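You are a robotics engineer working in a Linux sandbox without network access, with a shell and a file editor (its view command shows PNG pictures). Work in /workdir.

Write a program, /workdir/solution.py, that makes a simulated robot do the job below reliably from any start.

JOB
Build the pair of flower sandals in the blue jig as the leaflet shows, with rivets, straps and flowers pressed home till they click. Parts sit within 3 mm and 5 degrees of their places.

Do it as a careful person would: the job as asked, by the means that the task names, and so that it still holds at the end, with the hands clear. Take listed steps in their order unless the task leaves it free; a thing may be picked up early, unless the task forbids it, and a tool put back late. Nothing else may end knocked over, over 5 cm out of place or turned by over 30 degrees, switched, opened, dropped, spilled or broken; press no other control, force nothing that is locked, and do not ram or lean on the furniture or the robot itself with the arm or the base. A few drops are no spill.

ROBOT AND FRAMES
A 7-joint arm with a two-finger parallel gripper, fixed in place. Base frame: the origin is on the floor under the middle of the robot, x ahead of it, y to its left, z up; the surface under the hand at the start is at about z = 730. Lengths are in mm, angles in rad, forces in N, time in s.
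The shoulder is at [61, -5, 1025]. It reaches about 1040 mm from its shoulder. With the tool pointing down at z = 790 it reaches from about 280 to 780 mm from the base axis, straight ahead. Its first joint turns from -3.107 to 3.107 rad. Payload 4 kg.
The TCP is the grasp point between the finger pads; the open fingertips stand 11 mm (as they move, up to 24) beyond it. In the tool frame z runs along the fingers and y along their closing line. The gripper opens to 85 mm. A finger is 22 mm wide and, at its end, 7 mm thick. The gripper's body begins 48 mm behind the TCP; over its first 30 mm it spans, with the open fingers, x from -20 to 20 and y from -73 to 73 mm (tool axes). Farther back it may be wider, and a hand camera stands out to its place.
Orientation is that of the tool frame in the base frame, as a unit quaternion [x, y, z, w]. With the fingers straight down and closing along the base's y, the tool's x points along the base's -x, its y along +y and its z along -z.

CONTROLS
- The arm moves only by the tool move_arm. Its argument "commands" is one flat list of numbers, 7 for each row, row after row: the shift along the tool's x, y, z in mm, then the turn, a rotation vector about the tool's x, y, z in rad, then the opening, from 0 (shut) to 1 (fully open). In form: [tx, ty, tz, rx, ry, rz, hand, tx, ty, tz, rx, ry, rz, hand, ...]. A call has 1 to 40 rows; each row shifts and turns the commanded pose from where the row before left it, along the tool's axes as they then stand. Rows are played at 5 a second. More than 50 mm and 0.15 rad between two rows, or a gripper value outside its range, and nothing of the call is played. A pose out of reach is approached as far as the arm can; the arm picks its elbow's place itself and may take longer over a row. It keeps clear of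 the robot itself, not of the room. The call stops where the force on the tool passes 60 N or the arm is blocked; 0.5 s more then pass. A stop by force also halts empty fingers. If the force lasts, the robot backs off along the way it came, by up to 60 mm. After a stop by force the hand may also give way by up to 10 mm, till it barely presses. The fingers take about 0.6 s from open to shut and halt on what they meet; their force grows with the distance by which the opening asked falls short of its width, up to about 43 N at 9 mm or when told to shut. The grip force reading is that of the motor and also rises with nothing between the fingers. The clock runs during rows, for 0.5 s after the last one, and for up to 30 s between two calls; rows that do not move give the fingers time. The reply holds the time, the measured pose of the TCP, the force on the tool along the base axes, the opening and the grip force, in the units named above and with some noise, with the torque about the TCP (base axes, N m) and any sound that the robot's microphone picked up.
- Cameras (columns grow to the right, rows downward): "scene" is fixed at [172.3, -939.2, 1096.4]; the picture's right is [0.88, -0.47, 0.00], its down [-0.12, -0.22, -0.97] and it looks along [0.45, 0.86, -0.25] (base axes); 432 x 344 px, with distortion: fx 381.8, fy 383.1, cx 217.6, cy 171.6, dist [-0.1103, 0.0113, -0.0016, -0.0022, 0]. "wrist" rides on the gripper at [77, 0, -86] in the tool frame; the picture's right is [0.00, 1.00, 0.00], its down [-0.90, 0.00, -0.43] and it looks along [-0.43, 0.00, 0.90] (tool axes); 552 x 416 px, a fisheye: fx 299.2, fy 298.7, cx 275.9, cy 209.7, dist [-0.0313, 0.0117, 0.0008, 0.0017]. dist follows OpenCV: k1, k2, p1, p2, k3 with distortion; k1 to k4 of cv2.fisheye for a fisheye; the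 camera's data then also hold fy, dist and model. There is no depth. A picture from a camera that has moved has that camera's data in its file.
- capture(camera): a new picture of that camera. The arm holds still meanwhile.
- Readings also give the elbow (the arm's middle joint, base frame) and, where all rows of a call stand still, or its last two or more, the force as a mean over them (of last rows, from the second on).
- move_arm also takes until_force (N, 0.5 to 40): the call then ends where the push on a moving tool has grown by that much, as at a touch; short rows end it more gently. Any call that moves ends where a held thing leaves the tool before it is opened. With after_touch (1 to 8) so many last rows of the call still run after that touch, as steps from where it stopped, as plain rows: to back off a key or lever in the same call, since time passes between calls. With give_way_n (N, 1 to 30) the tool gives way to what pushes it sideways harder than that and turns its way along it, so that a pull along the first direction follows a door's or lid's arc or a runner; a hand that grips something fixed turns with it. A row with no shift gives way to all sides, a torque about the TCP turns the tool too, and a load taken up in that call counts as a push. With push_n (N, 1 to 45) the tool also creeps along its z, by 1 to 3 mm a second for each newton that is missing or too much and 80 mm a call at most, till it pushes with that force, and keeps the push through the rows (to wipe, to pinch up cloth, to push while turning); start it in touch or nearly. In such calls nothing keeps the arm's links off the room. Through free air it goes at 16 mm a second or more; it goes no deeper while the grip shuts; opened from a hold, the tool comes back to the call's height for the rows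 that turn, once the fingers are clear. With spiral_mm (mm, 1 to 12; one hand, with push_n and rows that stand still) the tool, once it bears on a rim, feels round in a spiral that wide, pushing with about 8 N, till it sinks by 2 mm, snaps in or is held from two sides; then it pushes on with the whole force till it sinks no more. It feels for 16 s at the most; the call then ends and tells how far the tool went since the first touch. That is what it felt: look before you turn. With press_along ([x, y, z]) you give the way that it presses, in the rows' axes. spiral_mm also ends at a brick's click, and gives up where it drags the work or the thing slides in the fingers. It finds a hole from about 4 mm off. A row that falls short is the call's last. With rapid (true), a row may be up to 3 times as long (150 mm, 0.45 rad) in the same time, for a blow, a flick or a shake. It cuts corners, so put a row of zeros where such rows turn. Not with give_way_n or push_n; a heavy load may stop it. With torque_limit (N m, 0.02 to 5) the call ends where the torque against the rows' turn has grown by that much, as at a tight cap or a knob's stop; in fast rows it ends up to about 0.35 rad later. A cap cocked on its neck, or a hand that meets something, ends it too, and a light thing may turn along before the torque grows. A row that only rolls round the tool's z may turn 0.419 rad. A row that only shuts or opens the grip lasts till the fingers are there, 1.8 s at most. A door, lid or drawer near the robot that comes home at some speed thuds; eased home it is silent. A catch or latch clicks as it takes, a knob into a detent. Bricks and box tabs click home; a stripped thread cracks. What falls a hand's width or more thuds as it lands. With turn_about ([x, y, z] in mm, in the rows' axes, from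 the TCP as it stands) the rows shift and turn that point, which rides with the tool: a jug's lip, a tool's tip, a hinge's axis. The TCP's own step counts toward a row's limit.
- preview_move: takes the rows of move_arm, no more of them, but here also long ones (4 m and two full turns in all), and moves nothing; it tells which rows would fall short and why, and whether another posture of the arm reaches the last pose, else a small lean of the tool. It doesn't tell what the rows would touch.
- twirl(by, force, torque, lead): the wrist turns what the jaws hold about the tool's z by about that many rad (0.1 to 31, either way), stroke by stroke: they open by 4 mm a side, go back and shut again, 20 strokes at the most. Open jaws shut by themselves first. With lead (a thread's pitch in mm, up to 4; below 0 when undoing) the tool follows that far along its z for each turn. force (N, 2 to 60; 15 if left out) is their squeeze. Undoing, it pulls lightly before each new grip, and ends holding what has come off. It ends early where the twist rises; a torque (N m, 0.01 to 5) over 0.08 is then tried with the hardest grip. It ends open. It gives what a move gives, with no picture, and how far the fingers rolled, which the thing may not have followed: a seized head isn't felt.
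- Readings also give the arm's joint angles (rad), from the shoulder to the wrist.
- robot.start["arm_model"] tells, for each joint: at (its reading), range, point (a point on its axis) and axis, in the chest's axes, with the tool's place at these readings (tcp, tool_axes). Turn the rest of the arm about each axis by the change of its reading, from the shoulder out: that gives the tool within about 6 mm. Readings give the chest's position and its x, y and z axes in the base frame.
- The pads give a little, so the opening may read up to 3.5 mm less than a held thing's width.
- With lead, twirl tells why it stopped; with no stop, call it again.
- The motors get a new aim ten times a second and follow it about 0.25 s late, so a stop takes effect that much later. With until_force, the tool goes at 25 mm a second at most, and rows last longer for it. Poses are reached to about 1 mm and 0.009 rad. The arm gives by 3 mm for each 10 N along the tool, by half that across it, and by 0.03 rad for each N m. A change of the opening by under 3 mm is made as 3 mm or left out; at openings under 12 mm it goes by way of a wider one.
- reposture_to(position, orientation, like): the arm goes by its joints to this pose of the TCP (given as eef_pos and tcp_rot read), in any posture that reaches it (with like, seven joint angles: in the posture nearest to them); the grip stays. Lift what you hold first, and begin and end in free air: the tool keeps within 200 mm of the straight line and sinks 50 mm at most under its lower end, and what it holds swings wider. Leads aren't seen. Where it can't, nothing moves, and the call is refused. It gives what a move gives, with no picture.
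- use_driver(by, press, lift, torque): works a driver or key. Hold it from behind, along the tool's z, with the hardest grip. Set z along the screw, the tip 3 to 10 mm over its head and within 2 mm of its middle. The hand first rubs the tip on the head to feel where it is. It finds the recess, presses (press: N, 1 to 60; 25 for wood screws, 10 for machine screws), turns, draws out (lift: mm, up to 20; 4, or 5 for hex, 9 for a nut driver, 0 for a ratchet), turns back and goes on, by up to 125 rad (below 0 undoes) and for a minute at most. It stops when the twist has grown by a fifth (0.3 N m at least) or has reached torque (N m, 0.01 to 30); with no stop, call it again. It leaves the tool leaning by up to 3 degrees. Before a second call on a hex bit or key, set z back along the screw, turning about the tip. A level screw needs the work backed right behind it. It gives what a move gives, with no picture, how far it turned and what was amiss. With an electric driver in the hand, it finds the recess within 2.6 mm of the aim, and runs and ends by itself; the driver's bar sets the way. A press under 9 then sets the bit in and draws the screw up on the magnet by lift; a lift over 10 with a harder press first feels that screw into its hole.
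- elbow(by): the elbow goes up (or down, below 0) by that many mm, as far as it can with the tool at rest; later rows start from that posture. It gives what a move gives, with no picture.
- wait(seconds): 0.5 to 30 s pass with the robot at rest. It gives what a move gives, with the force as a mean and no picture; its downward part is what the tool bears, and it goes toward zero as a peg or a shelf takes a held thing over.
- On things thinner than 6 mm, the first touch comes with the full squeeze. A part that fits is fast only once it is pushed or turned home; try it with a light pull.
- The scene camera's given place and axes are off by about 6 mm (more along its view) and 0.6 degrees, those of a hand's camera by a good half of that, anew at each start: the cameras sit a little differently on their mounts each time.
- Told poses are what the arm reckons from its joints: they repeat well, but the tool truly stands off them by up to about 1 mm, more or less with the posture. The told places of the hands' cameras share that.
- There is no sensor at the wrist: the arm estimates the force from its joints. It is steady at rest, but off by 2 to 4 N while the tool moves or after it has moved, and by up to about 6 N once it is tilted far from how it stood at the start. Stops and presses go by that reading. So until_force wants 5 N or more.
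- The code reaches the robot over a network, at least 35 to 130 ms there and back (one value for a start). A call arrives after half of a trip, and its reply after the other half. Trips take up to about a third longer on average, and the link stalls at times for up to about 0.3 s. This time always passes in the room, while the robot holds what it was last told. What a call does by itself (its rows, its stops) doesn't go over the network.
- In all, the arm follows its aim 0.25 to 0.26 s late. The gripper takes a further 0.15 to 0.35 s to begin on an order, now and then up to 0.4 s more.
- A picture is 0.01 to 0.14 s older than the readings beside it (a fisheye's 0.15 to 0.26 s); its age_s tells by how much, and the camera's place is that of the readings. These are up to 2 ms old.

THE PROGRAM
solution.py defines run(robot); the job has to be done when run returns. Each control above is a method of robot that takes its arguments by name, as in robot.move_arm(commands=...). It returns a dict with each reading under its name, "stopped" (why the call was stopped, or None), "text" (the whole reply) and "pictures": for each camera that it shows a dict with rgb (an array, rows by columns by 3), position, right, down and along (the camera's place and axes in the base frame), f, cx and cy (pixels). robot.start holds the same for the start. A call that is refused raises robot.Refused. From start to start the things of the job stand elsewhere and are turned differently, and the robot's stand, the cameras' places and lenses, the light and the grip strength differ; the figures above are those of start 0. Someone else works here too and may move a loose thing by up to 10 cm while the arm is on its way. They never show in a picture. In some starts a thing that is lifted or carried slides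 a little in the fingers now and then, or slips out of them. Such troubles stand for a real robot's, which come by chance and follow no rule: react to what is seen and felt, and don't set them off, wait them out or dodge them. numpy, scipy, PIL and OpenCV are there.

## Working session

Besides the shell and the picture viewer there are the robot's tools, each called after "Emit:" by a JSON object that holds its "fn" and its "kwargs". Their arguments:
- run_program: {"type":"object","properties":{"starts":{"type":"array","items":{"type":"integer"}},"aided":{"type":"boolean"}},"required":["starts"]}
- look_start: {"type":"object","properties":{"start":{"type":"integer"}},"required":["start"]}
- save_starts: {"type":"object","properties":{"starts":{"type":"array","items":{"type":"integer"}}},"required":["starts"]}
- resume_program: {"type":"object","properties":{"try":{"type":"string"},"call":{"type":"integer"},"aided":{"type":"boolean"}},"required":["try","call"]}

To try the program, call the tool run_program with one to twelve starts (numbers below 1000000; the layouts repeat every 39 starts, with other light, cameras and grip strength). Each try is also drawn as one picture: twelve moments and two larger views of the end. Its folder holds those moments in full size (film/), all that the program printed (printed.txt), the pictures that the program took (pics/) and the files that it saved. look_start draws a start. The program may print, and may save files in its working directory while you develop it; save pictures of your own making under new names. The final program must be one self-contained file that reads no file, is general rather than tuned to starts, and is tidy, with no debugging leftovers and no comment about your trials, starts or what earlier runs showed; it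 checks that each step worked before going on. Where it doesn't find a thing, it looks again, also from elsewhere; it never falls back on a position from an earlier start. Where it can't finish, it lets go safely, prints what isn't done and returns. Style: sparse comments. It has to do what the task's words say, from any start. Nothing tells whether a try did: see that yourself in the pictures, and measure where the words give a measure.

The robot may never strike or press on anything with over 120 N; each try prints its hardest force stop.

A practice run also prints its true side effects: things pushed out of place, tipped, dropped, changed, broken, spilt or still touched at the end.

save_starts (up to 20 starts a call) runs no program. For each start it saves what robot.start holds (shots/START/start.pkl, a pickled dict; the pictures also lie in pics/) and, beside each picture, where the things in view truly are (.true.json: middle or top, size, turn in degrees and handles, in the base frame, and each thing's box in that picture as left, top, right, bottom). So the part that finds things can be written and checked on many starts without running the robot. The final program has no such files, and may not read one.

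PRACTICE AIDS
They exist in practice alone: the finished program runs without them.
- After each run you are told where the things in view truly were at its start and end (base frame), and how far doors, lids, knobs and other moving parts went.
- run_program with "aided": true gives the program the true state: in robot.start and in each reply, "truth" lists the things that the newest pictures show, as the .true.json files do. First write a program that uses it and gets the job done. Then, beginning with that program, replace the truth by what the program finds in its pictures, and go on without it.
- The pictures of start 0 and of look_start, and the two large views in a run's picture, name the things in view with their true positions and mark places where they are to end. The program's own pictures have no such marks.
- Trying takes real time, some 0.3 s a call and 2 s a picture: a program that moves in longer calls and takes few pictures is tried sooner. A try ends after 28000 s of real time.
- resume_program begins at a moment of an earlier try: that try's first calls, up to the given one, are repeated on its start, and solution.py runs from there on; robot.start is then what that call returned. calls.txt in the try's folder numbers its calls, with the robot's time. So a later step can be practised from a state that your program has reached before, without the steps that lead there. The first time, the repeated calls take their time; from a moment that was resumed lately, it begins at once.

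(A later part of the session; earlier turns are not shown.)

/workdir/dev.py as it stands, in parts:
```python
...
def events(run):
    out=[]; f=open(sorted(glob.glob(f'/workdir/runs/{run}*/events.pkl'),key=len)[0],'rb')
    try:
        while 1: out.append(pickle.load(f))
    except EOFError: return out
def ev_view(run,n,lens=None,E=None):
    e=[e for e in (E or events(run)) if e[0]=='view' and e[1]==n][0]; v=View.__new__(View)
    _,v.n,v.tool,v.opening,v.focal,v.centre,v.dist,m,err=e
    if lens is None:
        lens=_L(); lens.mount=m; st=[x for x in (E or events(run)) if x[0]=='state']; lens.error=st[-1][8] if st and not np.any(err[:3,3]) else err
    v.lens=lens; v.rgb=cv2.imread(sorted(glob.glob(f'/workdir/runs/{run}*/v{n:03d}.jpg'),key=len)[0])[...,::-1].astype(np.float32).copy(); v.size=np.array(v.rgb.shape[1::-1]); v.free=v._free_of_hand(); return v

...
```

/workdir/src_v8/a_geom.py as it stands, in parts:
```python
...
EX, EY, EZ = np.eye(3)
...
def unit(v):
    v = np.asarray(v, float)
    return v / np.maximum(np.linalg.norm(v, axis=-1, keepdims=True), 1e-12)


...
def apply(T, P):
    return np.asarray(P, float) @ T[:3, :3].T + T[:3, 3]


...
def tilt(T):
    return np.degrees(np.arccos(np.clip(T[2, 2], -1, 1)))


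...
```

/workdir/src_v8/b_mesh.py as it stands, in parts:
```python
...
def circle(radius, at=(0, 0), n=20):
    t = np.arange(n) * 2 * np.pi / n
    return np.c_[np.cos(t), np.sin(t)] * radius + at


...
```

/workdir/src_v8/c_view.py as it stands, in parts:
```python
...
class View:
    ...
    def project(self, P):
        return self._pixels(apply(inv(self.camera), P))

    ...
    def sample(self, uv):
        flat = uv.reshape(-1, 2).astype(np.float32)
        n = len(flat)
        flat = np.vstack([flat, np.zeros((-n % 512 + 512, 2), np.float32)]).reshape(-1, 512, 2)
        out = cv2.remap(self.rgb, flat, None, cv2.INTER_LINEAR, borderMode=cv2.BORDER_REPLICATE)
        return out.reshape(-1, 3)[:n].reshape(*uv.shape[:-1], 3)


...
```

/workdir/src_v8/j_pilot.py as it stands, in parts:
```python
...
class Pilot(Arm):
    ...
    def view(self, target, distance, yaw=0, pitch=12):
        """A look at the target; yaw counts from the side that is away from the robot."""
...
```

```bash
cd /workdir && BARE=1 python3 sv.py 250 5 046_144:113,114,115,117,118,121,122,123,124,139:22; cat src/c_view.py src/d_fit.py src/h_see.py
```

```text
# ---------------------------------------------------------------- pictures

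class View:
    """A picture of the hand camera, with the tool's pose at that moment."""

    def __init__(self, picture, lens, opening):
        self.lens = lens
        self.focal = np.array([picture['f'], picture['fy']])
        self.centre = np.array([picture['cx'], picture['cy']])
        self.dist = np.asarray(picture['dist'], float)
        self.tool = lens.told(picture) @ inv(lens.mount)
        self.opening = opening
        self.rgb = cv2.GaussianBlur(np.asarray(picture['rgb'], np.float32), (0, 0), 0.6)
        self.size = np.array(self.rgb.shape[1::-1])
        self.free = self._free_of_hand()

    @property
    def camera(self):
        return self.tool @ self.lens.mount @ self.lens.error

    def _pixels(self, C):
        r = np.hypot(C[..., 0], C[..., 1]) + 1e-9
        t = np.arctan2(r, C[..., 2])
        k, t2 = self.dist, t * t
        scale = t * (1 + t2 * (k[0] + t2 * (k[1] + t2 * (k[2] + t2 * k[3])))) / r
        return C[..., :2] * scale[..., None] * self.focal + self.centre

    def project(self, P):
        return self._pixels(apply(inv(self.camera), P))

    def _free_of_hand(self):
        """For each pixel: 0 shows nothing, 1 only what is between the fingers, 2 anything."""
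        free = np.zeros(self.size[::-1], np.uint8)
        cv2.circle(free, tuple(int(c) for c in self.centre), int(1.02 * self.focal[0]), 2, -1)
        to_camera = inv(self.lens.mount @ self.lens.error)
        for box, level in hand_outline(self.opening):
            corners = self._pixels(apply(to_camera, box))
            cv2.fillConvexPoly(free, cv2.convexHull(np.round(corners).astype(np.int32)), level)
        return cv2.erode(free, np.ones((5, 5), np.uint8), borderValue=0)

    def shows(self, uv, level=2):
        u, v = np.moveaxis(np.clip(np.round(uv), 0, self.size - 1).astype(int), -1, 0)
        return self.free[v, u] >= level

    def level(self, P):
        Q = apply(inv(self.tool), P)
        between = (np.abs(Q[:, 1]) < self.opening / 2 + 0.5) & (Q[:, 0] > -13) & (Q[:, 2] < fingertip(self.opening) + 12)
        return np.where(between, 1, 2)

    @property
    def eye(self):
        return self.camera[:3, 3]

    def sample(self, uv):
        flat = uv.reshape(-1, 2).astype(np.float32)
        n = len(flat)
        flat = np.vstack([flat, np.zeros((-n % 512 + 512, 2), np.float32)]).reshape(-1, 512, 2)
        out = cv2.remap(self.rgb, flat, None, cv2.INTER_LINEAR, borderMode=cv2.BORDER_REPLICATE)
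        return out.reshape(-1, 3)[:n].reshape(*uv.shape[:-1], 3)


class Lens:
    """Where the hand camera sits on the tool: as told, and the error found by calibration."""

    def __init__(self, start):
        tool = pose(start['eef_pos'], Rotation.from_quat(start['tcp_rot']).as_matrix())
        self.mount = inv(tool) @ self.told(start['pictures']['wrist'])
        self.error = np.eye(4)

    @staticmethod
    def told(picture):
        axes = np.array([picture['right'], picture['down'], picture['along']], float).T
        return pose(picture['position'], Rotation.from_matrix(axes).as_matrix())


def box_points(x, y, z, n=4):
    return np.array(list(itertools.product(*(np.linspace(*r, n) for r in (x, y, z)))))


def fingertip(opening):
    """How far the fingertips stand beyond the TCP."""
    return np.interp(opening, [0, 8.4, 21.3, 42.1, 64, 85.3], [24, 24, 23.4, 21.2, 17.2, 11])


def hand_outline(opening):
    h, tip = opening / 2, fingertip(opening)
    boxes = []
    for s in (1, -1):
        boxes += [(box_points((-11, 11), (s * h, s * (h + 7.5)), (tip - 38, tip - 1)), 1),
                  (box_points((-8, 8), (s * (h + 6), s * (h + 14)), (tip - 45, tip - 7)), 1),
                  (box_points((-13, 13), (s * h, s * (h + 21)), (tip - 70, tip - 42)), 1),
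                  (np.vstack([box_points((-13, 13), (s * (h + 12), s * (h + 31)), (tip - 60, tip - 48)),
                              box_points((-13, 13), (s * 14, s * (h / 2 + 50)), (-78, -68))]), 1)]
    return boxes + [(box_points((-20, 20), (-38, 38), (-78, -60), 7), 0)]


# ---------------------------------------------------------------- fitting edges

class Sight:
    """The edge points of a posed mesh that one view shows."""

    def __init__(self, view, mesh, T, screens=()):
        eye = apply(inv(T), view.eye)
        index, f1, f2 = mesh.edges_from(eye)
        P = apply(T, mesh.P[index])
        level = view.level(P)
        keep = view.shows(view.project(P), level)
        for other, U in screens:
            keep &= ~other.hides(apply(inv(U), view.eye), apply(inv(U), P))
        self.share = mesh.weight[index][keep].sum() / max(mesh.weight[index].sum(), 1e-6)
        self.view, self.mesh, self.index, self.level = view, mesh, index[keep], level[keep, None]
        self.lit = mesh.brighter_side(index, f1, f2, T[2, :3])[keep, None]
        self.tinted = np.where((f1 * f2 < 0)[keep, None], np.sign(f1)[keep, None], self.lit)
        ray = unit(eye - mesh.P[self.index])
        self.weight = mesh.weight[self.index] * np.linalg.norm(cross(ray, mesh.tangent[self.index]), axis=1)

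    def _lay(self, T):
        """Places, pixels, pixel normals (away from the first face) and their gradients."""
        P = apply(T, self.mesh.P[self.index])
        uv = self.view.project(P[None] + 0.1 * np.vstack([np.zeros(3), np.eye(3)])[:, None])
        J = (uv[1:] - uv[0]) / 0.1
        t = unit(np.einsum('knc,nk->nc', J, self.mesh.tangent[self.index] @ T[:3, :3].T))
        n = np.c_[-t[:, 1], t[:, 0]]
        return P, uv[0], n, np.einsum('knc,nc->nk', J, n)

    def _profile(self, uv, n, reach):
        """Edge strength (0 to 1) and raw slope across each point, every half pixel."""
        steps = np.arange(-2 * reach - 2, 2 * reach + 3) / 2
        spots = uv[:, None] + steps[None, :, None] * n[:, None]
        side = 0.8 * np.c_[n[:, 1], -n[:, 0]][:, None]
        colour = (self.view.sample(spots + side) + self.view.sample(spots - side)) / 2
        change = colour[:, 4:] - colour[:, :-4]
        slope = np.linalg.norm(change, axis=2)
        level = np.linalg.norm(colour[:, 4:] + colour[:, :-4], axis=2) / 2
        contrast = slope / (0.1 * np.minimum(level, 220) + 7)
        white = np.maximum(colour[:, 4:, 2], colour[:, :-4, 2]) > 190
        wrong_way = ((change[..., 0] + change[..., 2]) * self.lit > 0) & ~white
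        strength = contrast ** 2 / (1 + contrast ** 2) * np.where(wrong_way, 0.3, 1)
        if self.mesh.tint is not None:
            hue = np.log(colour + 15) @ self.mesh.tint
            fade = np.maximum((hue[:, :-4] - hue[:, 4:]) * self.tinted / 0.1, 0)
            strength = np.maximum(strength, fade ** 2 / (1 + fade ** 2))
        return strength * self.view.shows(spots[:, 2:-2], self.level), slope, steps[2:-2]

    def measure(self, T, sigma):
        P, uv, n, grad = self._lay(T)
        strength, slope, steps = self._profile(uv, n, int(np.ceil(2.5 * sigma + 1)))
        a, b, c = slope[:, :-2], slope[:, 1:-1], slope[:, 2:]
        offset = steps[1:-1] + 0.25 * np.clip((a - c) / np.minimum(a - 2 * b + c, -1e-6), -1, 1)
        merit = strength[:, 1:-1] * ((b >= a) & (b > c)) * np.exp(-0.5 * (offset / sigma) ** 2)
        best = merit.argmax(1)
        rows = np.arange(len(best))
        return P, grad, offset[rows, best], merit[rows, best]


class Fit:
    """Refines the pose T of a mesh against views; spread is how far it may lie from T (mm, rad).

    A riding pose is in the tool's frame. The score is the share of the expected outline that is there;
    weakest is that share among the edges of the direction for which it is least."""
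    DIRECTIONS = np.array([bearing(a) for a in range(0, 180, 15)])

    def __init__(self, mesh, T, views, spread, sigmas=(4, 3, 2, 1.5, 1.2, 1), prior=None, screens=(), riding=False):
        prior = T if prior is None else prior
        stiff = np.diag(1 / np.asarray(spread, float) ** 2) if np.ndim(spread) == 1 else np.linalg.inv(spread)
        frames = [v.tool if riding else np.eye(4) for v in views]
        sights, self.info = [], np.zeros((6, 6))
        for k, sigma in enumerate(sigmas):
            if k % 2 == 0:
                sights = [(Sight(v, mesh, F @ T, screens), F) for v, F in zip(views, frames)]
                sights = [(s, F) for s, F in sights if len(s.index) > 3]
            for _ in range(2):
                self.info, pull = np.zeros((6, 6)), stiff @ gap(T, prior)
                for sight, F in sights:
                    P, grad, offset, merit = sight.measure(F @ T, sigma)
                    grad, P = grad @ F[:3, :3], apply(inv(F), P)
                    J = np.c_[grad, cross(P - T[:3, 3], grad)]
                    w = merit * sight.weight / sigma ** 2
                    self.info += J.T @ (J * w[:, None])
                    pull += J.T @ (w * offset)
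                T = nudge(T, np.linalg.solve(self.info + stiff, pull))
        there, total = np.zeros(13), np.full(13, 1e-6)
        for sight, F in sights:
            _, grad, _, merit = sight.measure(F @ T, 1.2)
            weights = sight.weight[:, None] * np.c_[np.ones(len(grad)), (unit(grad) @ self.DIRECTIONS.T) ** 4]
            there, total = there + merit @ weights, total + weights.sum(0)
        self.pose = T
        self.score, self.weakest = there[0] / total[0], np.min(there / total)
        self.share = max([s.share for s, _ in sights], default=0)
        self.length = total[0] * mesh.spacing / max(sum(s.share for s, _ in sights), 0.3)


# ---------------------------------------------------------------- searching

class Template:
    """The edges that a mesh resting as given shows from above, with the direction in which they brighten."""

    def __init__(self, mesh, rest, symmetry=360, count=70):
        self.mesh, self.rest = mesh, rest
        index, f1, f2 = mesh.edges_from(apply(inv(self.rest), (0, 0, 400)))
        lit = mesh.brighter_side(index, f1, f2, rest[2, :3])
        tangent = mesh.tangent[index] @ rest[:3, :3].T
        weight = mesh.weight[index] * np.hypot(tangent[:, 0], tangent[:, 1]) * np.abs(lit)
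        total = np.cumsum(weight)
        count = min(count, int(total[-1]))
        pick = np.searchsorted(total, (np.arange(count) + 0.5) * total[-1] / count)
        self.points = apply(self.rest, mesh.P[index[pick]])
        self.angles = np.arctan2(tangent[pick, 1], tangent[pick, 0]) + lit[pick] * np.pi / 2
        self.yaws = np.linspace(0, symmetry, int(np.ceil(np.radians(symmetry) * mesh.radius / 5)), endpoint=False)


class Relief:
    """Edge strength by direction on level planes, averaged over views: the planes that things reach stay sharp."""
    BINS, STEP = 16, 4.0

    def __init__(self, views, low, high, cell=2.0):
        self.views, self.low, self.cell = views, np.asarray(low, float), cell
        x, y = (np.arange(a, b, cell) for a, b in zip(low, high))
        self.xy = np.stack(np.meshgrid(x, y, indexing='ij'), -1)
        self.layers = {}

    def layer(self, z):
        k = int(round(z / self.STEP))
        if k not in self.layers:
            P = np.dstack([self.xy, np.full(self.xy.shape[:2], k * self.STEP)])
            total, weights = np.zeros((self.BINS, *P.shape[:2]), np.float32), np.zeros(P.shape[:2], np.float32)
            for view in self.views:
                uv, ray = view.project(P), view.eye - P
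                far = np.linalg.norm(ray, axis=2)
                weight = ndimage.minimum_filter(view.shows(uv), 3) * (np.maximum(ray[..., 2], 0) / far) ** 4 * (200 / far) ** 2
                if weight.any():
                    box = ndimage.find_objects((weight > 0).astype(np.uint8))[0]
                    sharp = view.focal[0] / np.min(far) * self.cell
                    total[(slice(None), *box)] += self._responses(view, uv[box], sharp) * weight[box].astype(np.float32)
                    weights += weight
            self.layers[k] = (total / (weights + 0.02) * 255).astype(np.uint8)
        return self.layers[k]

    def _responses(self, view, uv, pixels):
        red = cv2.GaussianBlur(np.ascontiguousarray(view.rgb[..., 0]), (0, 0), 0.25 * pixels)
        level = np.log(cv2.remap(red, uv.astype(np.float32), None, cv2.INTER_LINEAR) + 25)
        gx, gy = cv2.Sobel(level, -1, 0, 1) / 4, cv2.Sobel(level, -1, 1, 0) / 4
        square = gx * gx + gy * gy + 1e-9
        strength, size = square / (square + 0.15 ** 2), np.sqrt(square)
        out = []
        for angle in np.arange(self.BINS) * 2 * np.pi / self.BINS:
            along = np.maximum((gx * float(np.cos(angle)) + gy * float(np.sin(angle))) / size, 0) ** 2
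            response = strength * along * along
            out.append(cv2.addWeighted(cv2.dilate(response, np.ones((3, 3))), 0.6, response, 0.4, 0))
        return np.array(out)

    def _scan(self, template, floor, box, yaws):
        """The best match of the template at each cell of the box, and the yaw that gives it."""
        start, stop = np.array([(b.start, b.stop) for b in box]).T
        best, turned = 0, np.zeros(stop - start, np.float32)
        for yaw in yaws:
            P = apply(turn(EZ, yaw), template.points)
            bins = np.round((template.angles + np.radians(yaw)) * self.BINS / (2 * np.pi)).astype(int) % self.BINS
            steps = np.round(P[:, :2] / self.cell).astype(int)
            total = np.zeros(stop - start, np.uint16)
            for (i, j), (k, m), z, b in zip((start + steps).tolist(), (stop + steps).tolist(), P[:, 2], bins):
                source = self.layer(floor + z)[b, max(i, 0):max(k, 0), max(j, 0):max(m, 0)]
                i, j = max(-i, 0), max(-j, 0)
                total[i:i + source.shape[0], j:j + source.shape[1]] += source
            turned[total > best] = yaw
            best = np.maximum(best, total)
        return best / (255 * len(template.points)), turned

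    def matches(self, template, floor, allowed, least, most, yaws=None):
        """The best separate matches among the allowed cells, as (strength, pose)."""
        if not allowed.any():
            return []
        box = ndimage.find_objects(allowed.astype(np.uint8))[0]
        strength, turned = self._scan(template, floor, box, template.yaws if yaws is None else yaws)
        strength *= allowed[box]
        size = int(0.6 * template.mesh.radius / self.cell) * 2 + 1
        peaks = np.argwhere((strength >= ndimage.maximum_filter(strength, size)) & (strength > least))
        peaks = sorted(map(tuple, peaks), key=lambda p: -strength[p])[:most]
        return [(strength[p], shift(*self.xy[box][p], floor) @ turn(EZ, turned[p]) @ template.rest) for p in peaks]
# ---------------------------------------------------------------- finding things

NO_COLOUR = (0, -1)


def find_jig(view, low, high, cell, yaws=(0,)):
    """The jig as one view shows it, or None."""
    relief = Relief([view], low, high, cell)
    matches = relief.matches(Template(JIG, np.eye(4), count=150), JIG_TOP, np.ones(relief.xy.shape[:2], bool), 0.15, 3, yaws)
    fits = [Fit(JIG, T, [view], [6, 6, 8, 0.015, 0.015, 0.03], (6, 5, 4, 3, 2, 1.5, 1.2, 1)) for _, T in matches]
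    best = max(fits, key=lambda f: f.score, default=None)
    return best if best and best.score > 0.42 and best.share > 0.5 else None


def calibrate(lens, views, jig):
    """Finds the lens's error from views of the jig, whose height is known; returns the jig's pose."""
    place = jig[:3, 3]
    seen = [(v, f) for v in views if (f := find_jig(v, place[:2] - 125, place[:2] + 125, 2, [heading(jig[:3, 0])]))]
    if len(seen) < 4:
        return None
    x = np.r_[np.zeros(6), place, heading(jig[:3, 0])]
    for _ in range(3):
        terms = []
        for view, found in seen:
            doubt = 3 * np.linalg.inv(found.info + 1e-6 * np.eye(6)) + np.diag([0.3, 0.3, 0.3, 0.002, 0.002, 0.002]) ** 2
            terms.append((view.tool @ lens.mount, inv(view.camera) @ found.pose, np.linalg.cholesky(np.linalg.inv(doubt)).T))

        def residuals(x):
            error, J = nudge(np.eye(4), x[:6]), shift(*x[6:9]) @ turn(EZ, x[9])
            misses = [root @ gap(J, told @ error @ local) for told, local, root in terms]
            return np.concatenate([*misses, x[:6] / [5, 5, 6, 0.006, 0.006, 0.006], [(x[8] - place[2]) / 0.1]])

        x = least_squares(residuals, x, loss='soft_l1', f_scale=2, x_scale='jac').x
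        lens.error, jig = nudge(np.eye(4), x[:6]), shift(*x[6:9]) @ turn(EZ, x[9])
        seen = [(v, Fit(JIG, jig, [v], [2, 2, 2, 0.01, 0.01, 0.01], (3, 2, 1.2, 1))) for v, _ in seen]
    return jig if np.median([f.score for _, f in seen]) > 0.45 else None


def best_views(views, p, count=3):
    """The views that show the point p best."""
    around = p + 12 * np.vstack([np.eye(3)[:2], -np.eye(3)[:2]])
    merit = [v.shows(v.project(around)).mean() * unit(v.eye - p)[2] / np.linalg.norm(v.eye - p) for v in views]
    order = np.argsort(merit)[::-1][:count]
    return [views[k] for k in order if merit[k] > 0.4 * merit[order[0]]]


def colour_of(mesh, T, views):
    """The green and blue shares, against red, of the part's upper faces; glare only raises them."""
    A, B, C = (apply(T, mesh.V[mesh.tris[:, k]]) for k in range(3))
    area, P = cross(B - A, C - A)[:, 2], (A + B + C) / 3
    total = np.cumsum(np.maximum(area, 0))
    P = P[np.searchsorted(total, (np.arange(40) + 0.5) / 40 * total[-1])]
    shares = []
    for view in views:
        uv = view.project(P)
        keep = view.shows(uv) & ~mesh.hides(apply(inv(T), view.eye), apply(inv(T), P))
        if keep.sum() > 8:
            rgb = view.sample(uv[keep]) + 1
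            shares.append(np.median(rgb[:, 1:] / rgb[:, :1], axis=0))
    return np.min(shares, axis=0) if shares else NO_COLOUR


def colour_fits(name, green, blue):
    yellow = green - blue
    if name in ('cushion', 'toe strap'):
        return green < 0.82 and yellow < 0.15
    if name in ('outsole', 'instep strap'):
        return green > 0.76 and blue > 0.52 and yellow < 0.3
    return green > 0.55 and yellow > {'rivet': 0.25, 'midsole': 0.2, 'heel strap': 0}.get(name, 0.1)


@functools.cache
def templates(key, thorough):
    """The part as it usually lies and, if thorough, in all other ways."""
    mesh, kind = MESHES[key], KINDS[key[0]]
    tilts = [(rest, 0) for rest in kind.rests if rest >= 0] + {'heel strap': [(0, 0)], 'flower': [(55, 0), (55, 30)]}.get(key[0], [])
    if thorough and key[1]:
        tilts += [(14, spin) for spin in (0, 90, 180, 270)] + [(28, 90), (28, 270)]
    elif thorough:
        tilts += [(back, spin) for back in range(22, 181, 22) for spin in
                  np.linspace(0, 360 / (kind.turns or 360), int(14 * np.sin(np.radians(back)) / (kind.turns or 99)) + 1, endpoint=False)]
    return [Template(mesh, grounded(mesh, turn(EY, -back) @ turn(EZ, spin)), 360 if back else 360 / (kind.turns or 360),
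                     100 if key[1] else 60) for back, spin in tilts]


def judge(key, T, views, spread, sigmas=(3, 2, 1.5, 1.2), screens=(), off_colour=0.7):
    """The part fitted from T; its evidence is the length of outline found beyond what chance gives, weighed by colour."""
    mesh = MESHES[key]
    fit = Fit(mesh, T, views, spread, sigmas, screens=screens)
    green, blue = colour_of(mesh, fit.pose, views)
    looks = [key[0]] + ['lining'] * bool(key[0] in SLOTS and tilt(fit.pose) > 105)
    trust = (fit.share > 0.35) * (1 if any(colour_fits(name, green, blue) for name in looks) else off_colour)
    overturned = tilt(fit.pose) > max(KINDS[key[0]].rests[0] + 35, 90)
    trust *= (0.9 if overturned else 1) * (0.8 if len(views) < 2 else 1)
    tone = {'outsole': 1.1 - green + blue, 'midsole': 0.55 + green - blue}.get(key[0], 1)
    return Part(key, fit.pose, trust * min(fit.score, fit.weakest + 0.11), (trust * fit.score - 0.35) * fit.length * tone)


def improved(table, part, judged):
    """The best fit that is reached by starting anew from nearby poses; lying flat is given up only for a clear gain."""
    best = part
    for _ in range(3):
        new = max(map(judged, best.nearby()), key=lambda p: p.score)
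        if new.score < best.score + 0.015:
            break
        best = new
    return best if best.score > part.score + 0.1 * table.lies_flat(part) else part


def refit(table, part, views):
    """The loose part as close views show it, or None if it isn't there."""
    screens = table.screens(part.centre, part)
    spread = [4, 4, 3, 0.15, 0.15, 0.15]
    seen = max((judge(part.key, part.pose, views, spread, (*wide, 3, 2, 1.5, 1.2, 1, 1), screens) for wide in ((), (7, 5))),
               key=lambda p: p.score)
    if seen.score > 0.3 and not (table.lies_flat(part) and table.lies_flat(seen)):
        seen = improved(table, seen, lambda T: judge(part.key, T, views, spread, (5, 4, 3, 2, 1.5, 1.2, 1, 1), screens))
    if table.lies_flat(seen, 0.25):
        T = seen.turned(seen.to_rest())
        above = apply(T, part.mesh.V)[:, 2].min() - table.ground[table.cell(seen.centre)]
        rests = abs(above) < 3
        spread = [2, 2, 0.1 if rests else 2, 0.002, 0.002, 0.05]
        level = judge(part.key, shift(z=-0.6 * above * rests) @ T, views, spread, (2, 1.5, 1.2, 1), screens)
        seen = level if level.score > seen.score - (0.08 if rests else 0.03) else seen
    last = Fit(part.mesh, seen.pose, views[-1:], spread, (1,), screens=screens)
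    return seen if seen.score > part.kind.least_score and (last.score > 0.25 or last.share < 0.35) else None


def spread_out(matches, each):
    """The poses of the best matches in each square of the bench."""
    counts = collections.Counter()
    for _, T in matches:
        square = tuple(T[:2, 3] // 90)
        counts[square] += 1
        if counts[square] <= each:
            yield T


def detect(table, views, low, high, keys, thorough):
    """The missing parts of the given kinds that the views show between two corners."""
    low, high = np.maximum(low, table.origin[:2] + (-275, -580)), np.minimum(high, table.origin[:2] + (140, 580))
    if not keys or np.any(high - low < 10):
        return []
    relief = Relief(views, low - 70, high + 70)
    inside = np.all((relief.xy >= low) & (relief.xy <= high), axis=2)
    taken = cv2.dilate(table.heights(table.ground), np.ones((3, 3), np.uint8))
    under = taken[table.cell(relief.xy)]
    taken = np.maximum(taken, cv2.erode(table.fixed, np.ones((5, 5), np.uint8)))
    on_board = np.abs(under - table.board) < 1
    floors = [(table.board, on_board), (table.board - 5, ndimage.minimum_filter(under, 9) < table.board - 1)]
    floors += [(z, np.abs(under - z - 1.5) < 3.6) for z in (table.board + LAYER, *(table.origin[2] + LAYER * np.arange(4)))]

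    def can_lie(mesh, T, slack):
        P = apply(T, mesh.surface[::len(mesh.surface) // 300 + 1])
        above = P[:, 2] - taken[table.cell(P)]
        return np.mean(above < -slack) < 0.2 and above.min() < slack + 2

    def judged(key, T):
        near = best_views(views, apply(T, MESHES[key].centre))
        spread = [4, 4, 4, 0.2, 0.2, 0.2] if thorough else [4, 4, 3, 0.1, 0.1, 0.2] if KINDS[key[0]].turns else [4, 4, 2, 0.03, 0.03, 0.01]
        part = judge(key, T, near, spread, off_colour=0.7 * bool(key[1])) if len(near) > thorough else None
        return part if part and can_lie(part.mesh, part.pose, 4) else Part(key, T)

    candidates = []
    for key in keys:
        count = KINDS[key[0]].count
        matches = [match for template in templates(key, thorough)
                   for floor, allowed in floors + [(table.board + 8, on_board)] * (key[0] == 'cushion')
                   for match in relief.matches(template, floor, allowed & inside, *((0.28, 60) if thorough else (0.4, 4 * count + 4)))
                   if can_lie(template.mesh, match[1], 8)]
        matches.sort(key=lambda m: -m[0])
        first = 30 if thorough else 8 * count + 4
        starts = [T for _, T in matches[:first]] + list(spread_out(matches[first:], 8 * thorough))
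        parts = sorted((judged(key, T) for T in starts), key=lambda p: -p.score)
        candidates += [improved(table, p, functools.partial(judged, key))
                       if 0.3 < p.score < 0.66 and k < 2 * count + 6 * thorough else p for k, p in enumerate(parts)]
    found = []
    for part in sorted(candidates, key=lambda p: -p.evidence):
        least = max(part.kind.least_score, 0.46) + 0.07 * (thorough and part.mesh.radius < 20)
        if (part.score > least and table.missing(part.key, found) and not table.has_twin(part, found) and not table.mistaken(part)
                and can_lie(part.mesh, part.pose, 3)):
            found.append(part)
            for d in ((0, 0, 4), (2, 0, 4), (-2, 0, 4), (0, 2, 4), (0, -2, 4)):
                table.paint(taken, part.mesh, shift(*d) @ part.pose)
    return found


def take_stock(table, views, low, high, wanted):
    """Forgets the loose parts that the views show to be gone, and adds the missing ones that they show.

    The wanted kinds are also looked for in unusual poses."""
    for part in list(table.loose):
        near = best_views(views, part.centre)
        if near and np.all((part.centre[:2] > low) & (part.centre[:2] < high)):
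            fit = Fit(part.mesh, part.pose, near, [2, 2, 2, 0.05, 0.05, 0.05], (2, 1.5), screens=table.screens(part.centre, part))
            if fit.share > 0.6 and fit.weakest < part.kind.least_score - 0.12:
                table.loose.remove(part)
                table.mistakes.append(part)
    for thorough, keys in ((False, MESHES), (True, wanted)):
        for part in detect(table, views, low, high, [key for key in keys if table.missing(key)], thorough):
            if thorough or part.score > 0.62 or table.lies_flat(part):
                table.loose.insert(0 if part.score > 0.6 else len(table.loose), part)
```

View /tmp/m.png

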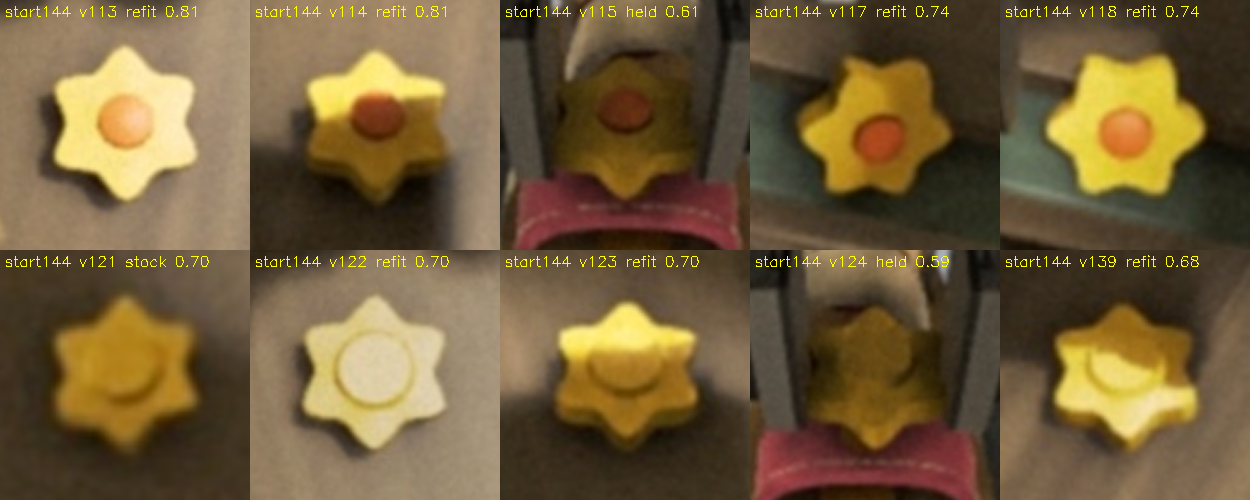

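```bash
cd /workdir; cat > t43.py <<'E'
import re,glob,os
for d in sorted(glob.glob('runs/0[234]*_start*')):
    if not os.path.exists(d+'/log.txt'): continue
    L=open(d+'/log.txt').read().split('\n'); step=''
    for i,l in enumerate(L):
        if '== STEP' in l: step=l.split('STEP')[1].split(' q ')[0]
        if 'TROUBLE the part left' in l:
            r=[x for x in L[i:i+12] if 'refit' in x][:1]
            print(d[5:],step,l.split()[1],re.sub(r'moved.*','',r[0].split('refit')[1]) if r else None)
E
python3 t43.py; cat src/f_arm.py src/j_pilot.py
```

```text
025_start1  right footbed c175  v41 ('footbed', -1) 0.90 [ 377.2 -323.1  739.2] y81.7 t0.3 
025_start1  right footbed c197  v46 ('footbed', -1) 0.88 [ 376.5 -322.9  739.2] y82.5 t0.3 
025_start1  left heel strap c407  v79 ('heel strap', 0) 0.74 [499.1 253.6 743.4] y63.4 t50.0 
025_start1  right toe strap c698  v130 ('toe strap', 0) 0.70 [ 531.5 -110.2  747.4] y60.8 t85.9 
025_start12  left heel strap c442  v78 ('heel strap', 0) 0.81 [571.  365.9 741.8] y175.7 t50.1 
025_start12  right toe strap c744  v117 ('toe strap', 0) NOT SEEN 
025_start3  right midsole c126  v33 ('midsole', -1) 0.84 [ 684.6 -117.7  738.9] y0.6 t0.0 
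025_start9  right outsole c83  v25 ('outsole', -1) 0.88 [672.3 -75.5 757.4] y3.1 t0.1 
026_start15  right footbed c190  v43 ('footbed', -1) 0.89 [ 524.5 -307.1  738.9] y-57.1 t0.0 
026_start18  right rivet c353  v71 ('rivet', 0) 0.84 [832.1 -96.3 739. ] y-0.6 t0.0 
026_start18  right rivet c386  v79 ('rivet', 0) 0.85 [832.2 -98.3 739.2] y1.1 t0.0 
026_start18  right rivet c419  v87 ('rivet', 0) 0.84 [832.6 -98.3 739.2] y-2.2 t0.0 
026_start53  right footbed c219  v52 ('footbed', -1) 0.83 [ 673.9 -440.1  738.9] y-166.4 t12.9 
030_start23  left toe strap c575  v100 ('toe strap', 0) 0.69 [455.8 -73.5 747.2] y153.8 t86.0 
030_start28  left heel strap c429  v84 ('heel strap', 0) 0.73 [595.7 264.1 743.8] y90.7 t50.0 
031_start23  left footbed c149  v35 ('footbed', 1) 0.87 [670.1 397.1 739.2] y23.3 t0.1 
031_start23  left toe strap c528  v91 ('toe strap', 0) 0.74 [513.4 -44.2 745.7] y-149.9 t54.9 
031_start23  left toe strap c551  v96 ('toe strap', 0) 0.74 [ 613.4 -123.   746.6] y-39.3 t86.0 
031_start67  right footbed c271  v54 ('footbed', -1) 0.81 [ 781.1 -133.9  743.6] y17.0 t5.2 
032_start49  right outsole c77  v23 ('outsole', -1) 0.84 [633.9 -13.9 739. ] y3.4 t0.0 
032_start62  left instep strap c449  v80 ('instep strap', 0) 0.78 [571.4 227.4 744.9] y110.1 t86.1 
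032_start62  left toe strap c549  v96 ('toe strap', 0) 0.76 [ 568.3 -120.5  745.5] y78.6 t86.0 
032_start92  left footbed c177  v41 ('footbed', 1) 0.90 [619.1 472.6 736.3] y-12.6 t8.9 
032_start92  right footbed c274  v61 ('footbed', -1) 0.86 [ 656.9 -151.7  739.6] y25.7 t0.1 
032_start92  right footbed c297  v66 ('footbed', -1) 0.84 [665.3 -55.4 778.6] y-1.5 t24.4 
032_start92  right footbed c326  v71 ('footbed', -1) 0.83 [664.  -92.6 753.8] y4.5 t32.5 
035_start36  right toe strap c627  v102 ('toe strap', 0) 0.75 [546.5 -61.2 738.8] y71.8 t0.0 
040_start108  right outsole c77  v23 ('outsole', -1) 0.79 [724.5 -21.  739. ] y-4.5 t0.1 
040_start108  right toe strap c682 None
040_start114  right outsole c81  v23 ('outsole', -1) 0.82 [561.6 -10.4 739.3] y-176.4 t0.0 
040_start114  right outsole c103  v28 ('outsole', -1) 0.83 [563.5 -10.3 739.4] y-177.7 t0.0 
040_start89  right toe strap c649  v108 ('toe strap', 0) 0.70 [495.6  68.1 746.4] y-73.9 t86.0 
044_start117  left flower c748  v122 ('flower', 0) 0.76 [543.6 129.9 739.7] y33.1 t0.0 
044_start117  right flower c804  v131 ('flower', 0) 0.77 [ 705.8 -160.5  738.9] y-9.4 t0.0 
044_start125  left footbed c170  v41 ('footbed', 1) 0.89 [533.8 334.  739.2] y77.0 t0.1 
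044_start125  left footbed c192  v46 ('footbed', 1) 0.89 [533.1 332.5 739.3] y76.7 t0.0 
044_start127  right footbed c198  v45 ('footbed', -1) 0.84 [ 537.2 -205.   739.1] y-83.0 t0.1 
044_start127  left instep strap c515  v92 ('instep strap', 0) 0.54 [ 587.  -127.6  739.1] y50.2 t0.0 
045_start130  right heel strap c425  v75 ('heel strap', 0) 0.71 [ 636.1 -138.3  742.9] y-46.0 t50.0 
045_start131  left footbed c310  v74 ('footbed', 1) 0.86 [444.2 474.7 730.7] y14.5 t0.1 
045_start138  right toe strap c579  v97 ('toe strap', 0) 0.66 [ 495.1 -159.5  746.1] y139.5 t86.0 
045_start140  right footbed c186  v42 ('footbed', -1) 0.88 [ 657.9 -128.   739. ] y-3.8 t0.2 
045_start140  left instep strap c473  v83 ('instep strap', 0) 0.70 [373.4 437.2 745.8] y-128.9 t87.8 
046_start143  left footbed c163  v37 ('footbed', 1) 0.89 [594.3 457.2 737.9] y-94.1 t6.9 
046_start144  right instep strap c557  v94 ('instep strap', 0) 0.70 [ 415.7 -120.5  745.6] y-161.7 t86.1 
046_start144  right flower c743  v121 ('flower', 0) 0.68 [410.   35.9 738.7] y13.9 t0.0 
046_start144  right flower c1667  v236 ('flower', 0) 0.71 [630.8  18.2 739.3] y92.8 t0.0 
046_start145  left heel strap c431  v79 ('heel strap', 0) 0.78 [674.   31.7 742.9] y2.1 t50.0 
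046_start160  right toe strap c663  v114 ('toe strap', 0) 0.73 [662.1 -17.8 739.2] y97.5 t0.0 
046_start166  right footbed c204  v46 ('footbed', -1) 0.91 [ 529.8 -214.6  739.9] y-85.6 t0.0 
# ---------------------------------------------------------------- the arm

class Kinematics:
    def __init__(self, start):
        model = start['arm_model']
        chest = pose(start['chest position'], np.array(start['chest axes'], float).T)
        self.at, self.limits = np.array(model['at']), np.array(model['range'])
        self.points = apply(chest, model['point'])
        self.axes = unit(np.array(model['axis']) @ chest[:3, :3].T)
        self.tool = chest @ pose(model['tcp'], Rotation.from_matrix(np.array(model['tool_axes']).T).as_matrix())
        self.upright, points, _ = self.forward(np.zeros(7))
        self.shoulder = np.r_[points[0, :2], points[1, 2]]
        self.upper, self.fore = points[3, 2] - points[1, 2], points[5, 2] - points[3, 2]
        self.hand = self.upright[2, 3] - points[5, 2]

    def forward(self, q):
        R, t, points, axes = np.eye(3), np.zeros(3), [], []
        for point, axis, angle in zip(self.points, self.axes, q - self.at):
            points.append(R @ point + t)
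            axes.append(R @ axis)
            R = R @ rotation(axis * angle)
            t = points[-1] - R @ point
        return pose(t, R) @ self.tool, np.array(points), np.array(axes)

    def follow(self, T, q, margin=0.08):
        """The joints near q that reach T, or None."""
        for _ in range(25):
            now, points, axes = self.forward(q)
            error = gap(now, T) / [300, 300, 300, 1, 1, 1]
            if np.linalg.norm(error) < 5e-4:
                return q
            J = np.vstack([cross(axes, now[:3, 3] - points).T / 300, axes.T])
            step = J.T @ np.linalg.solve(J @ J.T + 2e-4 * np.eye(6), error)
            q = np.clip(q + step * min(1, 0.4 / np.abs(step).max()), self.limits[:, 0] + margin, self.limits[:, 1] - margin)
        return None

    def trace(self, poses, q):
        """The postures that the arm passes when it sets out from q along the poses, and whether it gets to their end."""
        passed = [q]
        for T in divided(poses, 20, 0.06):
            if (q := self.follow(T, q, 0.03)) is None:
                return passed, False
            passed.append(q)
        return passed, True

    def forearm(self, postures):
        return np.concatenate([np.linspace(*self.forward(q)[1][[3, 5]], 8) for q in postures])

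    def postures(self, T):
        """For each of the poses T, an easy posture with the elbow up and its awkwardness (infinite: out of reach)."""
        w = T[:, :3, 3] - self.hand * T[:, :3, 2] - self.shoulder
        cosine = (np.sum(w * w, 1) - self.upper ** 2 - self.fore ** 2) / (2 * self.upper * self.fore)
        q3, q4 = np.broadcast_arrays(np.array([0, 0.4, -0.4, 0.8, -0.8])[:, None], np.arccos(np.clip(cosine, -1, 1)))
        x, y, z = self.fore * np.sin(q4) * np.cos(q3), -self.fore * np.sin(q4) * np.sin(q3), self.upper + self.fore * np.cos(q4)
        q2 = np.arccos(np.clip(w[:, 2] / np.hypot(x, z), -1, 1)) - np.arctan2(x, z)
        q1 = np.arctan2(w[:, 1], w[:, 0]) - np.arctan2(y, x * np.cos(q2) + z * np.sin(q2))
        arm = rotations(EZ, q1) @ rotations(EY, q2) @ rotations(-EZ, q3) @ rotations(EY, q4)
        rest = arm.swapaxes(-1, -2) @ (T[:, :3, :3] @ self.upright[:3, :3].T)
        bend = np.arccos(np.clip(rest[..., 2, 2], -1, 1))
        q = np.concatenate([np.stack([q1, q2, q3, q4, -np.arctan2(s * rest[..., 1, 2], s * rest[..., 0, 2]), s * bend,
                                      -np.arctan2(s * rest[..., 2, 1], -s * rest[..., 2, 0])], -1) for s in (1, -1)])
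        size = np.abs(q)
        cost = (size[..., 2] + 4 * np.maximum(0, 0.35 - size[..., 5]) + 4 * np.maximum(0, size[..., 5] - 1.7)
                + 20 * np.maximum(0, size[..., 6] - 2.45) ** 2 + 0.5 * np.maximum(0, size[..., 4] - 1.2)
                + 4 * np.maximum(0, 0.55 - q[..., 3]) + 5 * np.maximum(0, q[..., 3] - 2.2))
        cost[np.any(size > [2.2, 2.0, 1, 2.44, 1.9, 1.92, 2.95], -1) | (cosine > 0.972)] = np.inf
        best, rows = cost.argmin(0), np.arange(len(T))
        return q[best, rows], cost[best, rows]


class Arm:
    OPEN = 85.3

    def __init__(self, robot):
        self.robot = robot
        self.kin = Kinematics(robot.start)
        self.lens = Lens(robot.start)
        self.reading = robot.start
        self.aim = self.tool
        self.asked = self.opening
        self.snaps, self.slipped = 0, False

    @property
    def tool(self):
        return pose(self.reading['eef_pos'], Rotation.from_quat(self.reading['tcp_rot']).as_matrix())

    @property
    def joints(self):
        return np.array(self.reading['joint angles'], float)

    @property
    def opening(self):
        return float(self.reading['gripper_width'])

    @property
    def force(self):
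        return np.array(self.reading['force'], float)

    @property
    def squeeze(self):
        return float(self.reading['gripper_force'])

    def _play(self, poses, **options):
        rows, before = [], self.aim
        for T in poses:
            step = inv(before) @ T
            rows += [*step[:3, 3], *rotvec(step[:3, :3]), float(np.clip(self.asked / self.OPEN, 0, 1))]
            before = T
        self.reading = self.robot.move_arm(commands=[float(x) for x in rows], **options)
        text = self.reading['text']
        heard = ' '.join(line for line in text.splitlines() if line.startswith('heard'))
        self.snaps += heard.count('snap') - heard.count('pop')
        self.slipped |= 'left the tool' in text
        whole = not self.reading['stopped'] and 'out of reach' not in text
        self.aim = before if whole and 'push_n' not in options else self.tool
        mm, degrees = apart(self.aim, self.tool)
        if (mm > 2 or degrees > 1.5) and np.linalg.norm(self.force) < 2.5:
            self.aim = self.tool
        return whole

    def run(self, targets, step=48.0, **options):
        """Straight lines through the targets. False if the arm stopped on the way."""
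        poses = divided([self.aim, *targets], step, 0.145)
        return all(self._play(poses[k:k + 40], **options) for k in range(0, len(poses), 40))

    def rest(self, rows=2, **options):
        return self._play([self.aim] * rows, **options)

    def grip(self, opening):
        self.asked = opening
        self.rest(1)
        return self.opening

    def settle(self, T, within=0.35, tries=6):
        """Comes to T as closely as the joints' steps allow."""
        self.run([T], 15)
        for k in range(tries):
            d = gap(self.tool, T)
            if np.hypot(d[0], d[1]) < within + 0.03 * k and abs(d[2]) < 0.6:
                break
            self.aim = nudge(self.aim, np.r_[-0.6 * d[:3], 0, 0, 0])
            self.run([T])

    def rise(self, height, step=25.0):
        return self.run([shift(z=height) @ self.aim], step)

    def reposture(self, T, q):
        try:
            self.reading = self.robot.reposture_to(
                position=T[:3, 3].tolist(), orientation=Rotation.from_matrix(T[:3, :3]).as_quat().tolist(), like=q.tolist())
        except self.robot.Refused:
            return False
        self.aim = self.tool
        return not self.reading['stopped']

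    def look(self):
        self.rest(1)
        return View(self.robot.capture(camera='wrist')['pictures']['wrist'], self.lens, self.opening)


def hand_pose(p, yaw, pitch=0.0):
    """The tool pointing down at p with its camera toward yaw; pitch raises the camera."""
    return shift(*p) @ turn(EZ, yaw) @ turn(EY, -pitch) @ turn(EX, 180)


# ---------------------------------------------------------------- moving over the bench

DETOURS = np.array([(0, 0, elbow, 0, roll, 0, -roll) for elbow in (0, 0.7, -0.7) for roll in (0, 0.8, -0.8, 1.5, -1.5)]
                   + [(swing, 0, 0, 0, 0, bend, 0) for swing, bend in ((0.5, 0), (-0.5, 0), (0, 0.6), (0, -0.6))])


class Trouble(Exception):
    """A try went amiss; the part is to be looked for around the place, first of all where it was last known."""

    def __init__(self, what, place, part=None):
        super().__init__(what)
        self.place, self.part = np.array(place), part


class Pilot(Arm):
    """The arm among the things on the table. The pose of a held part is in the tool's frame."""

    def __init__(self, robot):
        super().__init__(robot)
        self.table = None
        self.held, self.held_width, self.free_width = None, 0.0, 0.0

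    @property
    def tip(self):
        return apply(self.tool, (0, 0, fingertip(self.opening)))

    @property
    def home(self):
        return hand_pose(self.table.origin + (-90, 0, 190), 0, 15)

    def clearance(self, room, poses):
        clear = np.minimum(*(room.hand(poses, width, 0, roomy=True) for width in (self.opening, self.asked)))
        return np.minimum(clear, room.part(self.held.mesh, poses @ self.held.pose)) if self.held else clear

    def raised(self, poses, margin):
        poses = np.array(poses)
        poses[:, 2, 3] += np.maximum(0, margin - self.clearance(Room(self.table), poses))
        return poses

    def check_hold(self):
        if self.held and (self.slipped or self.squeeze < 4 or self.opening < self.held_width - 2.5):
            self.grip(max(min(self.asked, self.opening) - 3.2, 0))
            self.held_width, self.slipped = self.opening, False
            if self.squeeze < 6 or self.opening < 1.5:
                part, self.held = Part(self.held.key, self.tool @ self.held.pose), None
                raise Trouble('the part left the fingers', part.centre)

    def _way(self, room, T, q, detour):
        """Poses that lead to T, turning as the joints do on their way to q, kept over the board and above what lies there."""
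        share = np.linspace(0, 1, int(np.max(np.abs(q - self.joints) + 3 * np.abs(detour)) / 0.015) + 4)
        poses = [self.kin.forward(self.joints + (q - self.joints) * s + detour * np.sin(np.pi * s))[0] for s in share]
        first, last = gap(poses[0], self.aim), gap(poses[-1], T)
        poses = np.array([nudge(P, first + (last - first) * s) for P, s in zip(poses, share)])
        corners = np.vstack([self.table.origin[:2] + ((-220, -400), (60, 400)), poses[[0, -1], :2, 3]])
        poses[:, :2, 3] = np.clip(poses[:, :2, 3], corners.min(0), corners.max(0))
        poses[:, 2, 3] = self.aim[2, 3] + (T[2, 3] - self.aim[2, 3]) * share
        margin = 14 if self.held or apart(self.aim, T)[0] < 100 else 35
        least = poses[:, 2, 3] + margin - self.clearance(room, poses)
        z = np.maximum(poses[:, 2, 3], ndimage.maximum_filter1d(least, 9))
        poses[:, 2, 3] = np.minimum(np.maximum.accumulate(z), np.maximum.accumulate(z[::-1])[::-1])
        way = [poses[0]] * (2 if poses[0, 2, 3] > self.aim[2, 3] + 3 else 0) or [self.aim]
        for P, after in zip(poses[1:], poses[2:]):
            mm, degrees = apart(way[-1], after)
            if mm > 46 or degrees > 8:
                way.append(P)
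        return way + [poses[-1]] * (2 if poses[-1, 2, 3] > T[2, 3] + 3 else 0) + [T]

    def _easy(self, T, toward):
        q = self.kin.postures(toward[None])[0][0]
        return first_of(self.kin.follow(T, q), q)

    def _handy(self, q, toward):
        return abs(q[2]) < 1.2 and abs(q[4]) < 2.2 and self.kin.follow(toward, q) is not None

    def _best_way(self, T, toward):
        """The plain way to T, or a detour if that one would leave the arm twisted; no way that brings the forearm low."""
        room, easy, (mm, degrees) = Room(self.table), self._easy(T, toward), apart(self.aim, T)
        near = self.kin.follow(T, self.joints) if mm < 120 and degrees < 30 else None
        lowest, ways = min(room.link(self.kin.forearm([self.joints, easy])) - 5, 20), [(np.inf, [])]
        for k, (q, detour) in enumerate([(first_of(near, easy), DETOURS[0])] + [(easy, detour) for detour in DETOURS]):
            way = self._way(room, T, q, detour)
            passed, arrives = self.kin.trace([self.aim, *way], self.joints)
            if room.link(self.kin.forearm(passed)) < lowest or (k and not arrives):
                continue
            handy = arrives and self._handy(passed[-1], toward)
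            if handy and not k:
                return way
            strain = np.abs(passed[-1] - easy).max() + np.abs(passed)[:, 2].max() + len(way) / 25
            ways.append((5 * (not handy) + strain if arrives else 99, way))
        return min(ways, key=lambda w: w[0])[1]

    def _untwist(self, T, q):
        """Takes up the posture q at T or, failing that, a plain one over the middle of the board."""
        self.rise(max(0, T[2, 3] - self.aim[2, 3]))
        self.check_hold()
        if not self.reposture(T, q):
            self.run(self._best_way(self.home, self.home))
            self.check_hold()
            self.reposture(self.home, self._easy(self.home, self.home))

    def travel(self, T, toward=None):
        """Goes to T in a posture from which the pose toward is reached too."""
        toward = first_of(toward, T)
        for lift in (0, 0, 110, 60):
            if lift:
                self._untwist(shift(z=lift) @ T, self._easy(T, toward))
            self.run(self._best_way(T, toward))
            self.check_hold()
            mm, degrees = apart(self.tool, T)
            if mm > 3 or degrees > 2:
                self.aim = self.tool
            elif lift or self._handy(self.joints, toward):
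                return
        raise Trouble('the arm did not get there', apply(T, (0, 0, 24)))

    def aimed(self, target, distance, yaw, pitch):
        """The tool's pose from which the camera sees the target from that far."""
        R = hand_pose((0, 0, 0), yaw, pitch)[:3, :3]
        return pose(target - R @ (distance * unit((-0.21, 0, 1)) + self.lens.mount[:3, 3]), R)

    def view(self, target, distance, yaw=0, pitch=12):
        """A look at the target; yaw counts from the side that is away from the robot."""
        yaw += heading(np.asarray(target) - self.kin.shoulder)
        changes = np.array(list(itertools.product((0, 25, -25, 50, -50), range(-32, 49, 8))))
        poses = np.array([self.aimed(target, distance, yaw + a, pitch + b) for a, b in changes])
        lifted = self.raised(poses, 30)
        cost = self.kin.postures(lifted)[1] + np.abs(changes) @ (1 / 40, 1 / 12) + (lifted - poses)[:, 2, 3] / 20
        self.travel(lifted[cost.argmin()])
        return self.look()

    def lower(self, T, step=5.0, force=6):
        """Moves to T or to a touch; returns how far above T it ended."""
        self.run([T], step, until_force=force)
        self.check_hold()
        return self.tool[2, 3] - T[2, 3]

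    def push(self, limit, idle, floor):
        """Pushes down from a touch, undoing the arm's sideways drift, till a snap is heard, the force is at the limit
        or the TCP is at the floor; then eases off."""
        inward, snaps = unit((self.kin.shoulder - self.tip)[:2]), self.snaps
        for _ in range(14):
            force = self.force - idle
            if force[2] > limit - 2.5 or self.snaps > snaps or self.tool[2, 3] < floor:
                break
            depth = min(0.7 * (limit - force[2]), 5.5)
            if not self._play([shift(*0.3 * force[:2] + 0.18 * depth * inward, -depth) @ self.aim] * 2):
                break
        self.run([pose(self.tool[:3, 3], self.aim[:3, :3])], 15)

    def take(self, part, move):
        """Closes the fingers on the part, which is no longer loose from then on."""
        squash = part.kind.squash
        self.grip(max(move.width - squash - (3.5 if squash else 4.7), 0))
        least = 1.5 if move.rough else move.width - 2 * squash - 6
        while self.squeeze < 12 and self.opening > least and self.asked > 0:
            self.grip(max(self.asked - 3.2, 0))
        if self.squeeze < 5 or not least < self.opening < (self.OPEN if move.rough else move.width + 4.5):
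            raise Trouble('the fingers did not close on the part', part.centre, part)
        self.table.loose.remove(part)
        self.held, self.held_width, self.slipped = Part(part.key, inv(self.tool) @ part.pose), self.opening, False
        self.free_width = move.width if squash else self.opening

    def release(self, gap=TIGHT_GAP + 1):
        """Lets go and lifts the fingers clear; returns the part where it was."""
        part, self.held = Part(self.held.key, self.tool @ self.held.pose), None
        self.grip(min(self.free_width + 2 * gap, self.OPEN))
        self.rise(max(apply(part.pose, part.mesh.V)[:, 2].max() + 16 - self.tip[2], 25), 15)
        return part


def first_of(value, otherwise):
    return otherwise if value is None else value
```

```bash
cd /workdir && cat > t44.py <<'E'
from dev import *
def meas(T,view):
    facing=unit(view.eye-apply(T,6.4*EZ))@T[:3,2]; s=np.sign(facing)
    out=[]
    for r,z in ((2,4.8),(8.3,2.9)):
        uv=view.project(apply(T,np.c_[circle(r,n=12),np.full(12,6.4+s*z)]))
        rgb=view.sample(uv)+1; out.append(rgb[:,1]/rgb[:,0])
    return facing,np.percentile(out[0],25),np.percentile(out[1],25)
rows=[]
for d in sorted(glob.glob('runs/03[012]_*')+glob.glob('runs/04[0456]_*')):
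    run=os.path.basename(d); E=events(run)
    for e in E:
        if e[0]=='fit' and e[1]=='refit' and e[2]==('flower',0) and e[3] is not None:
            m=[meas(e[3],ev_view(run,n,None,E)) for n in e[4]]
            flipped=run=='046_start144' and e[4][-1]>118
            rows.append((flipped,min(a/b for f,a,b in m),run,e[4],round(tilt(e[3])),np.round(m,2).tolist()))
up=sorted([r for r in rows if not r[0]],key=lambda r:-r[1]); dn=sorted([r for r in rows if r[0]],key=lambda r:r[1])
print(len(up),len(dn))
for r in up[:8]+dn[:6]: print(r[0],round(r[1],2),*r[2:])
print(np.percentile([a/b for r in up for f,a,b in r[5]],[0,50,90,95,99,100]),np.percentile([a/b for r in dn for f,a,b in r[5]],[0,5,50,100]))
E
timeout 550 python3 t44.py
```

```text
171 37
False 0.96 032_start92 [153, 154] 0 [[0.99, 0.96, 1.0], [0.88, 0.96, 1.0]]
False 0.89 045_start139 [115, 116] 18 [[0.42, 0.89, 0.99], [0.51, 0.98, 0.89]]
False 0.88 040_start103 [107, 108] 0 [[0.98, 0.69, 0.74], [0.85, 0.8, 0.91]]
False 0.87 032_start65 [117, 118] 1 [[0.88, 0.86, 0.98], [0.85, 0.7, 0.73]]
False 0.87 044_start119 [105, 106] 0 [[0.98, 0.86, 1.0], [0.86, 0.71, 0.73]]
False 0.86 032_start47 [118, 119] 0 [[0.98, 0.63, 0.73], [0.83, 0.8, 0.93]]
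False 0.86 046_start143 [140, 141] 0 [[0.87, 0.85, 0.99], [0.84, 0.78, 0.78]]
False 0.85 032_start62 [115, 116] 0 [[0.88, 0.64, 0.75], [0.86, 0.95, 0.98]]
True 0.98 046_start144 [527, 528] 0 [[0.79, 0.7, 0.71], [0.73, 0.7, 0.72]]
True 0.98 046_start144 [253, 254] 0 [[0.99, 0.76, 0.72], [0.86, 0.7, 0.71]]
True 0.99 046_start144 [269, 270] 0 [[0.99, 0.76, 0.72], [0.86, 0.7, 0.71]]
True 0.99 046_start144 [349, 350] 0 [[1.0, 0.92, 0.91], [0.95, 0.7, 0.71]]
True 0.99 046_start144 [655, 656] 0 [[0.78, 0.71, 0.71], [0.73, 0.72, 0.72]]
True 1.0 046_start144 [429, 430] 0 [[0.64, 0.72, 0.71], [0.73, 0.7, 0.7]]
[0.57 0.65 0.87 0.91 0.99 1.1 ] [0.97 0.99 1.02 1.25]
```

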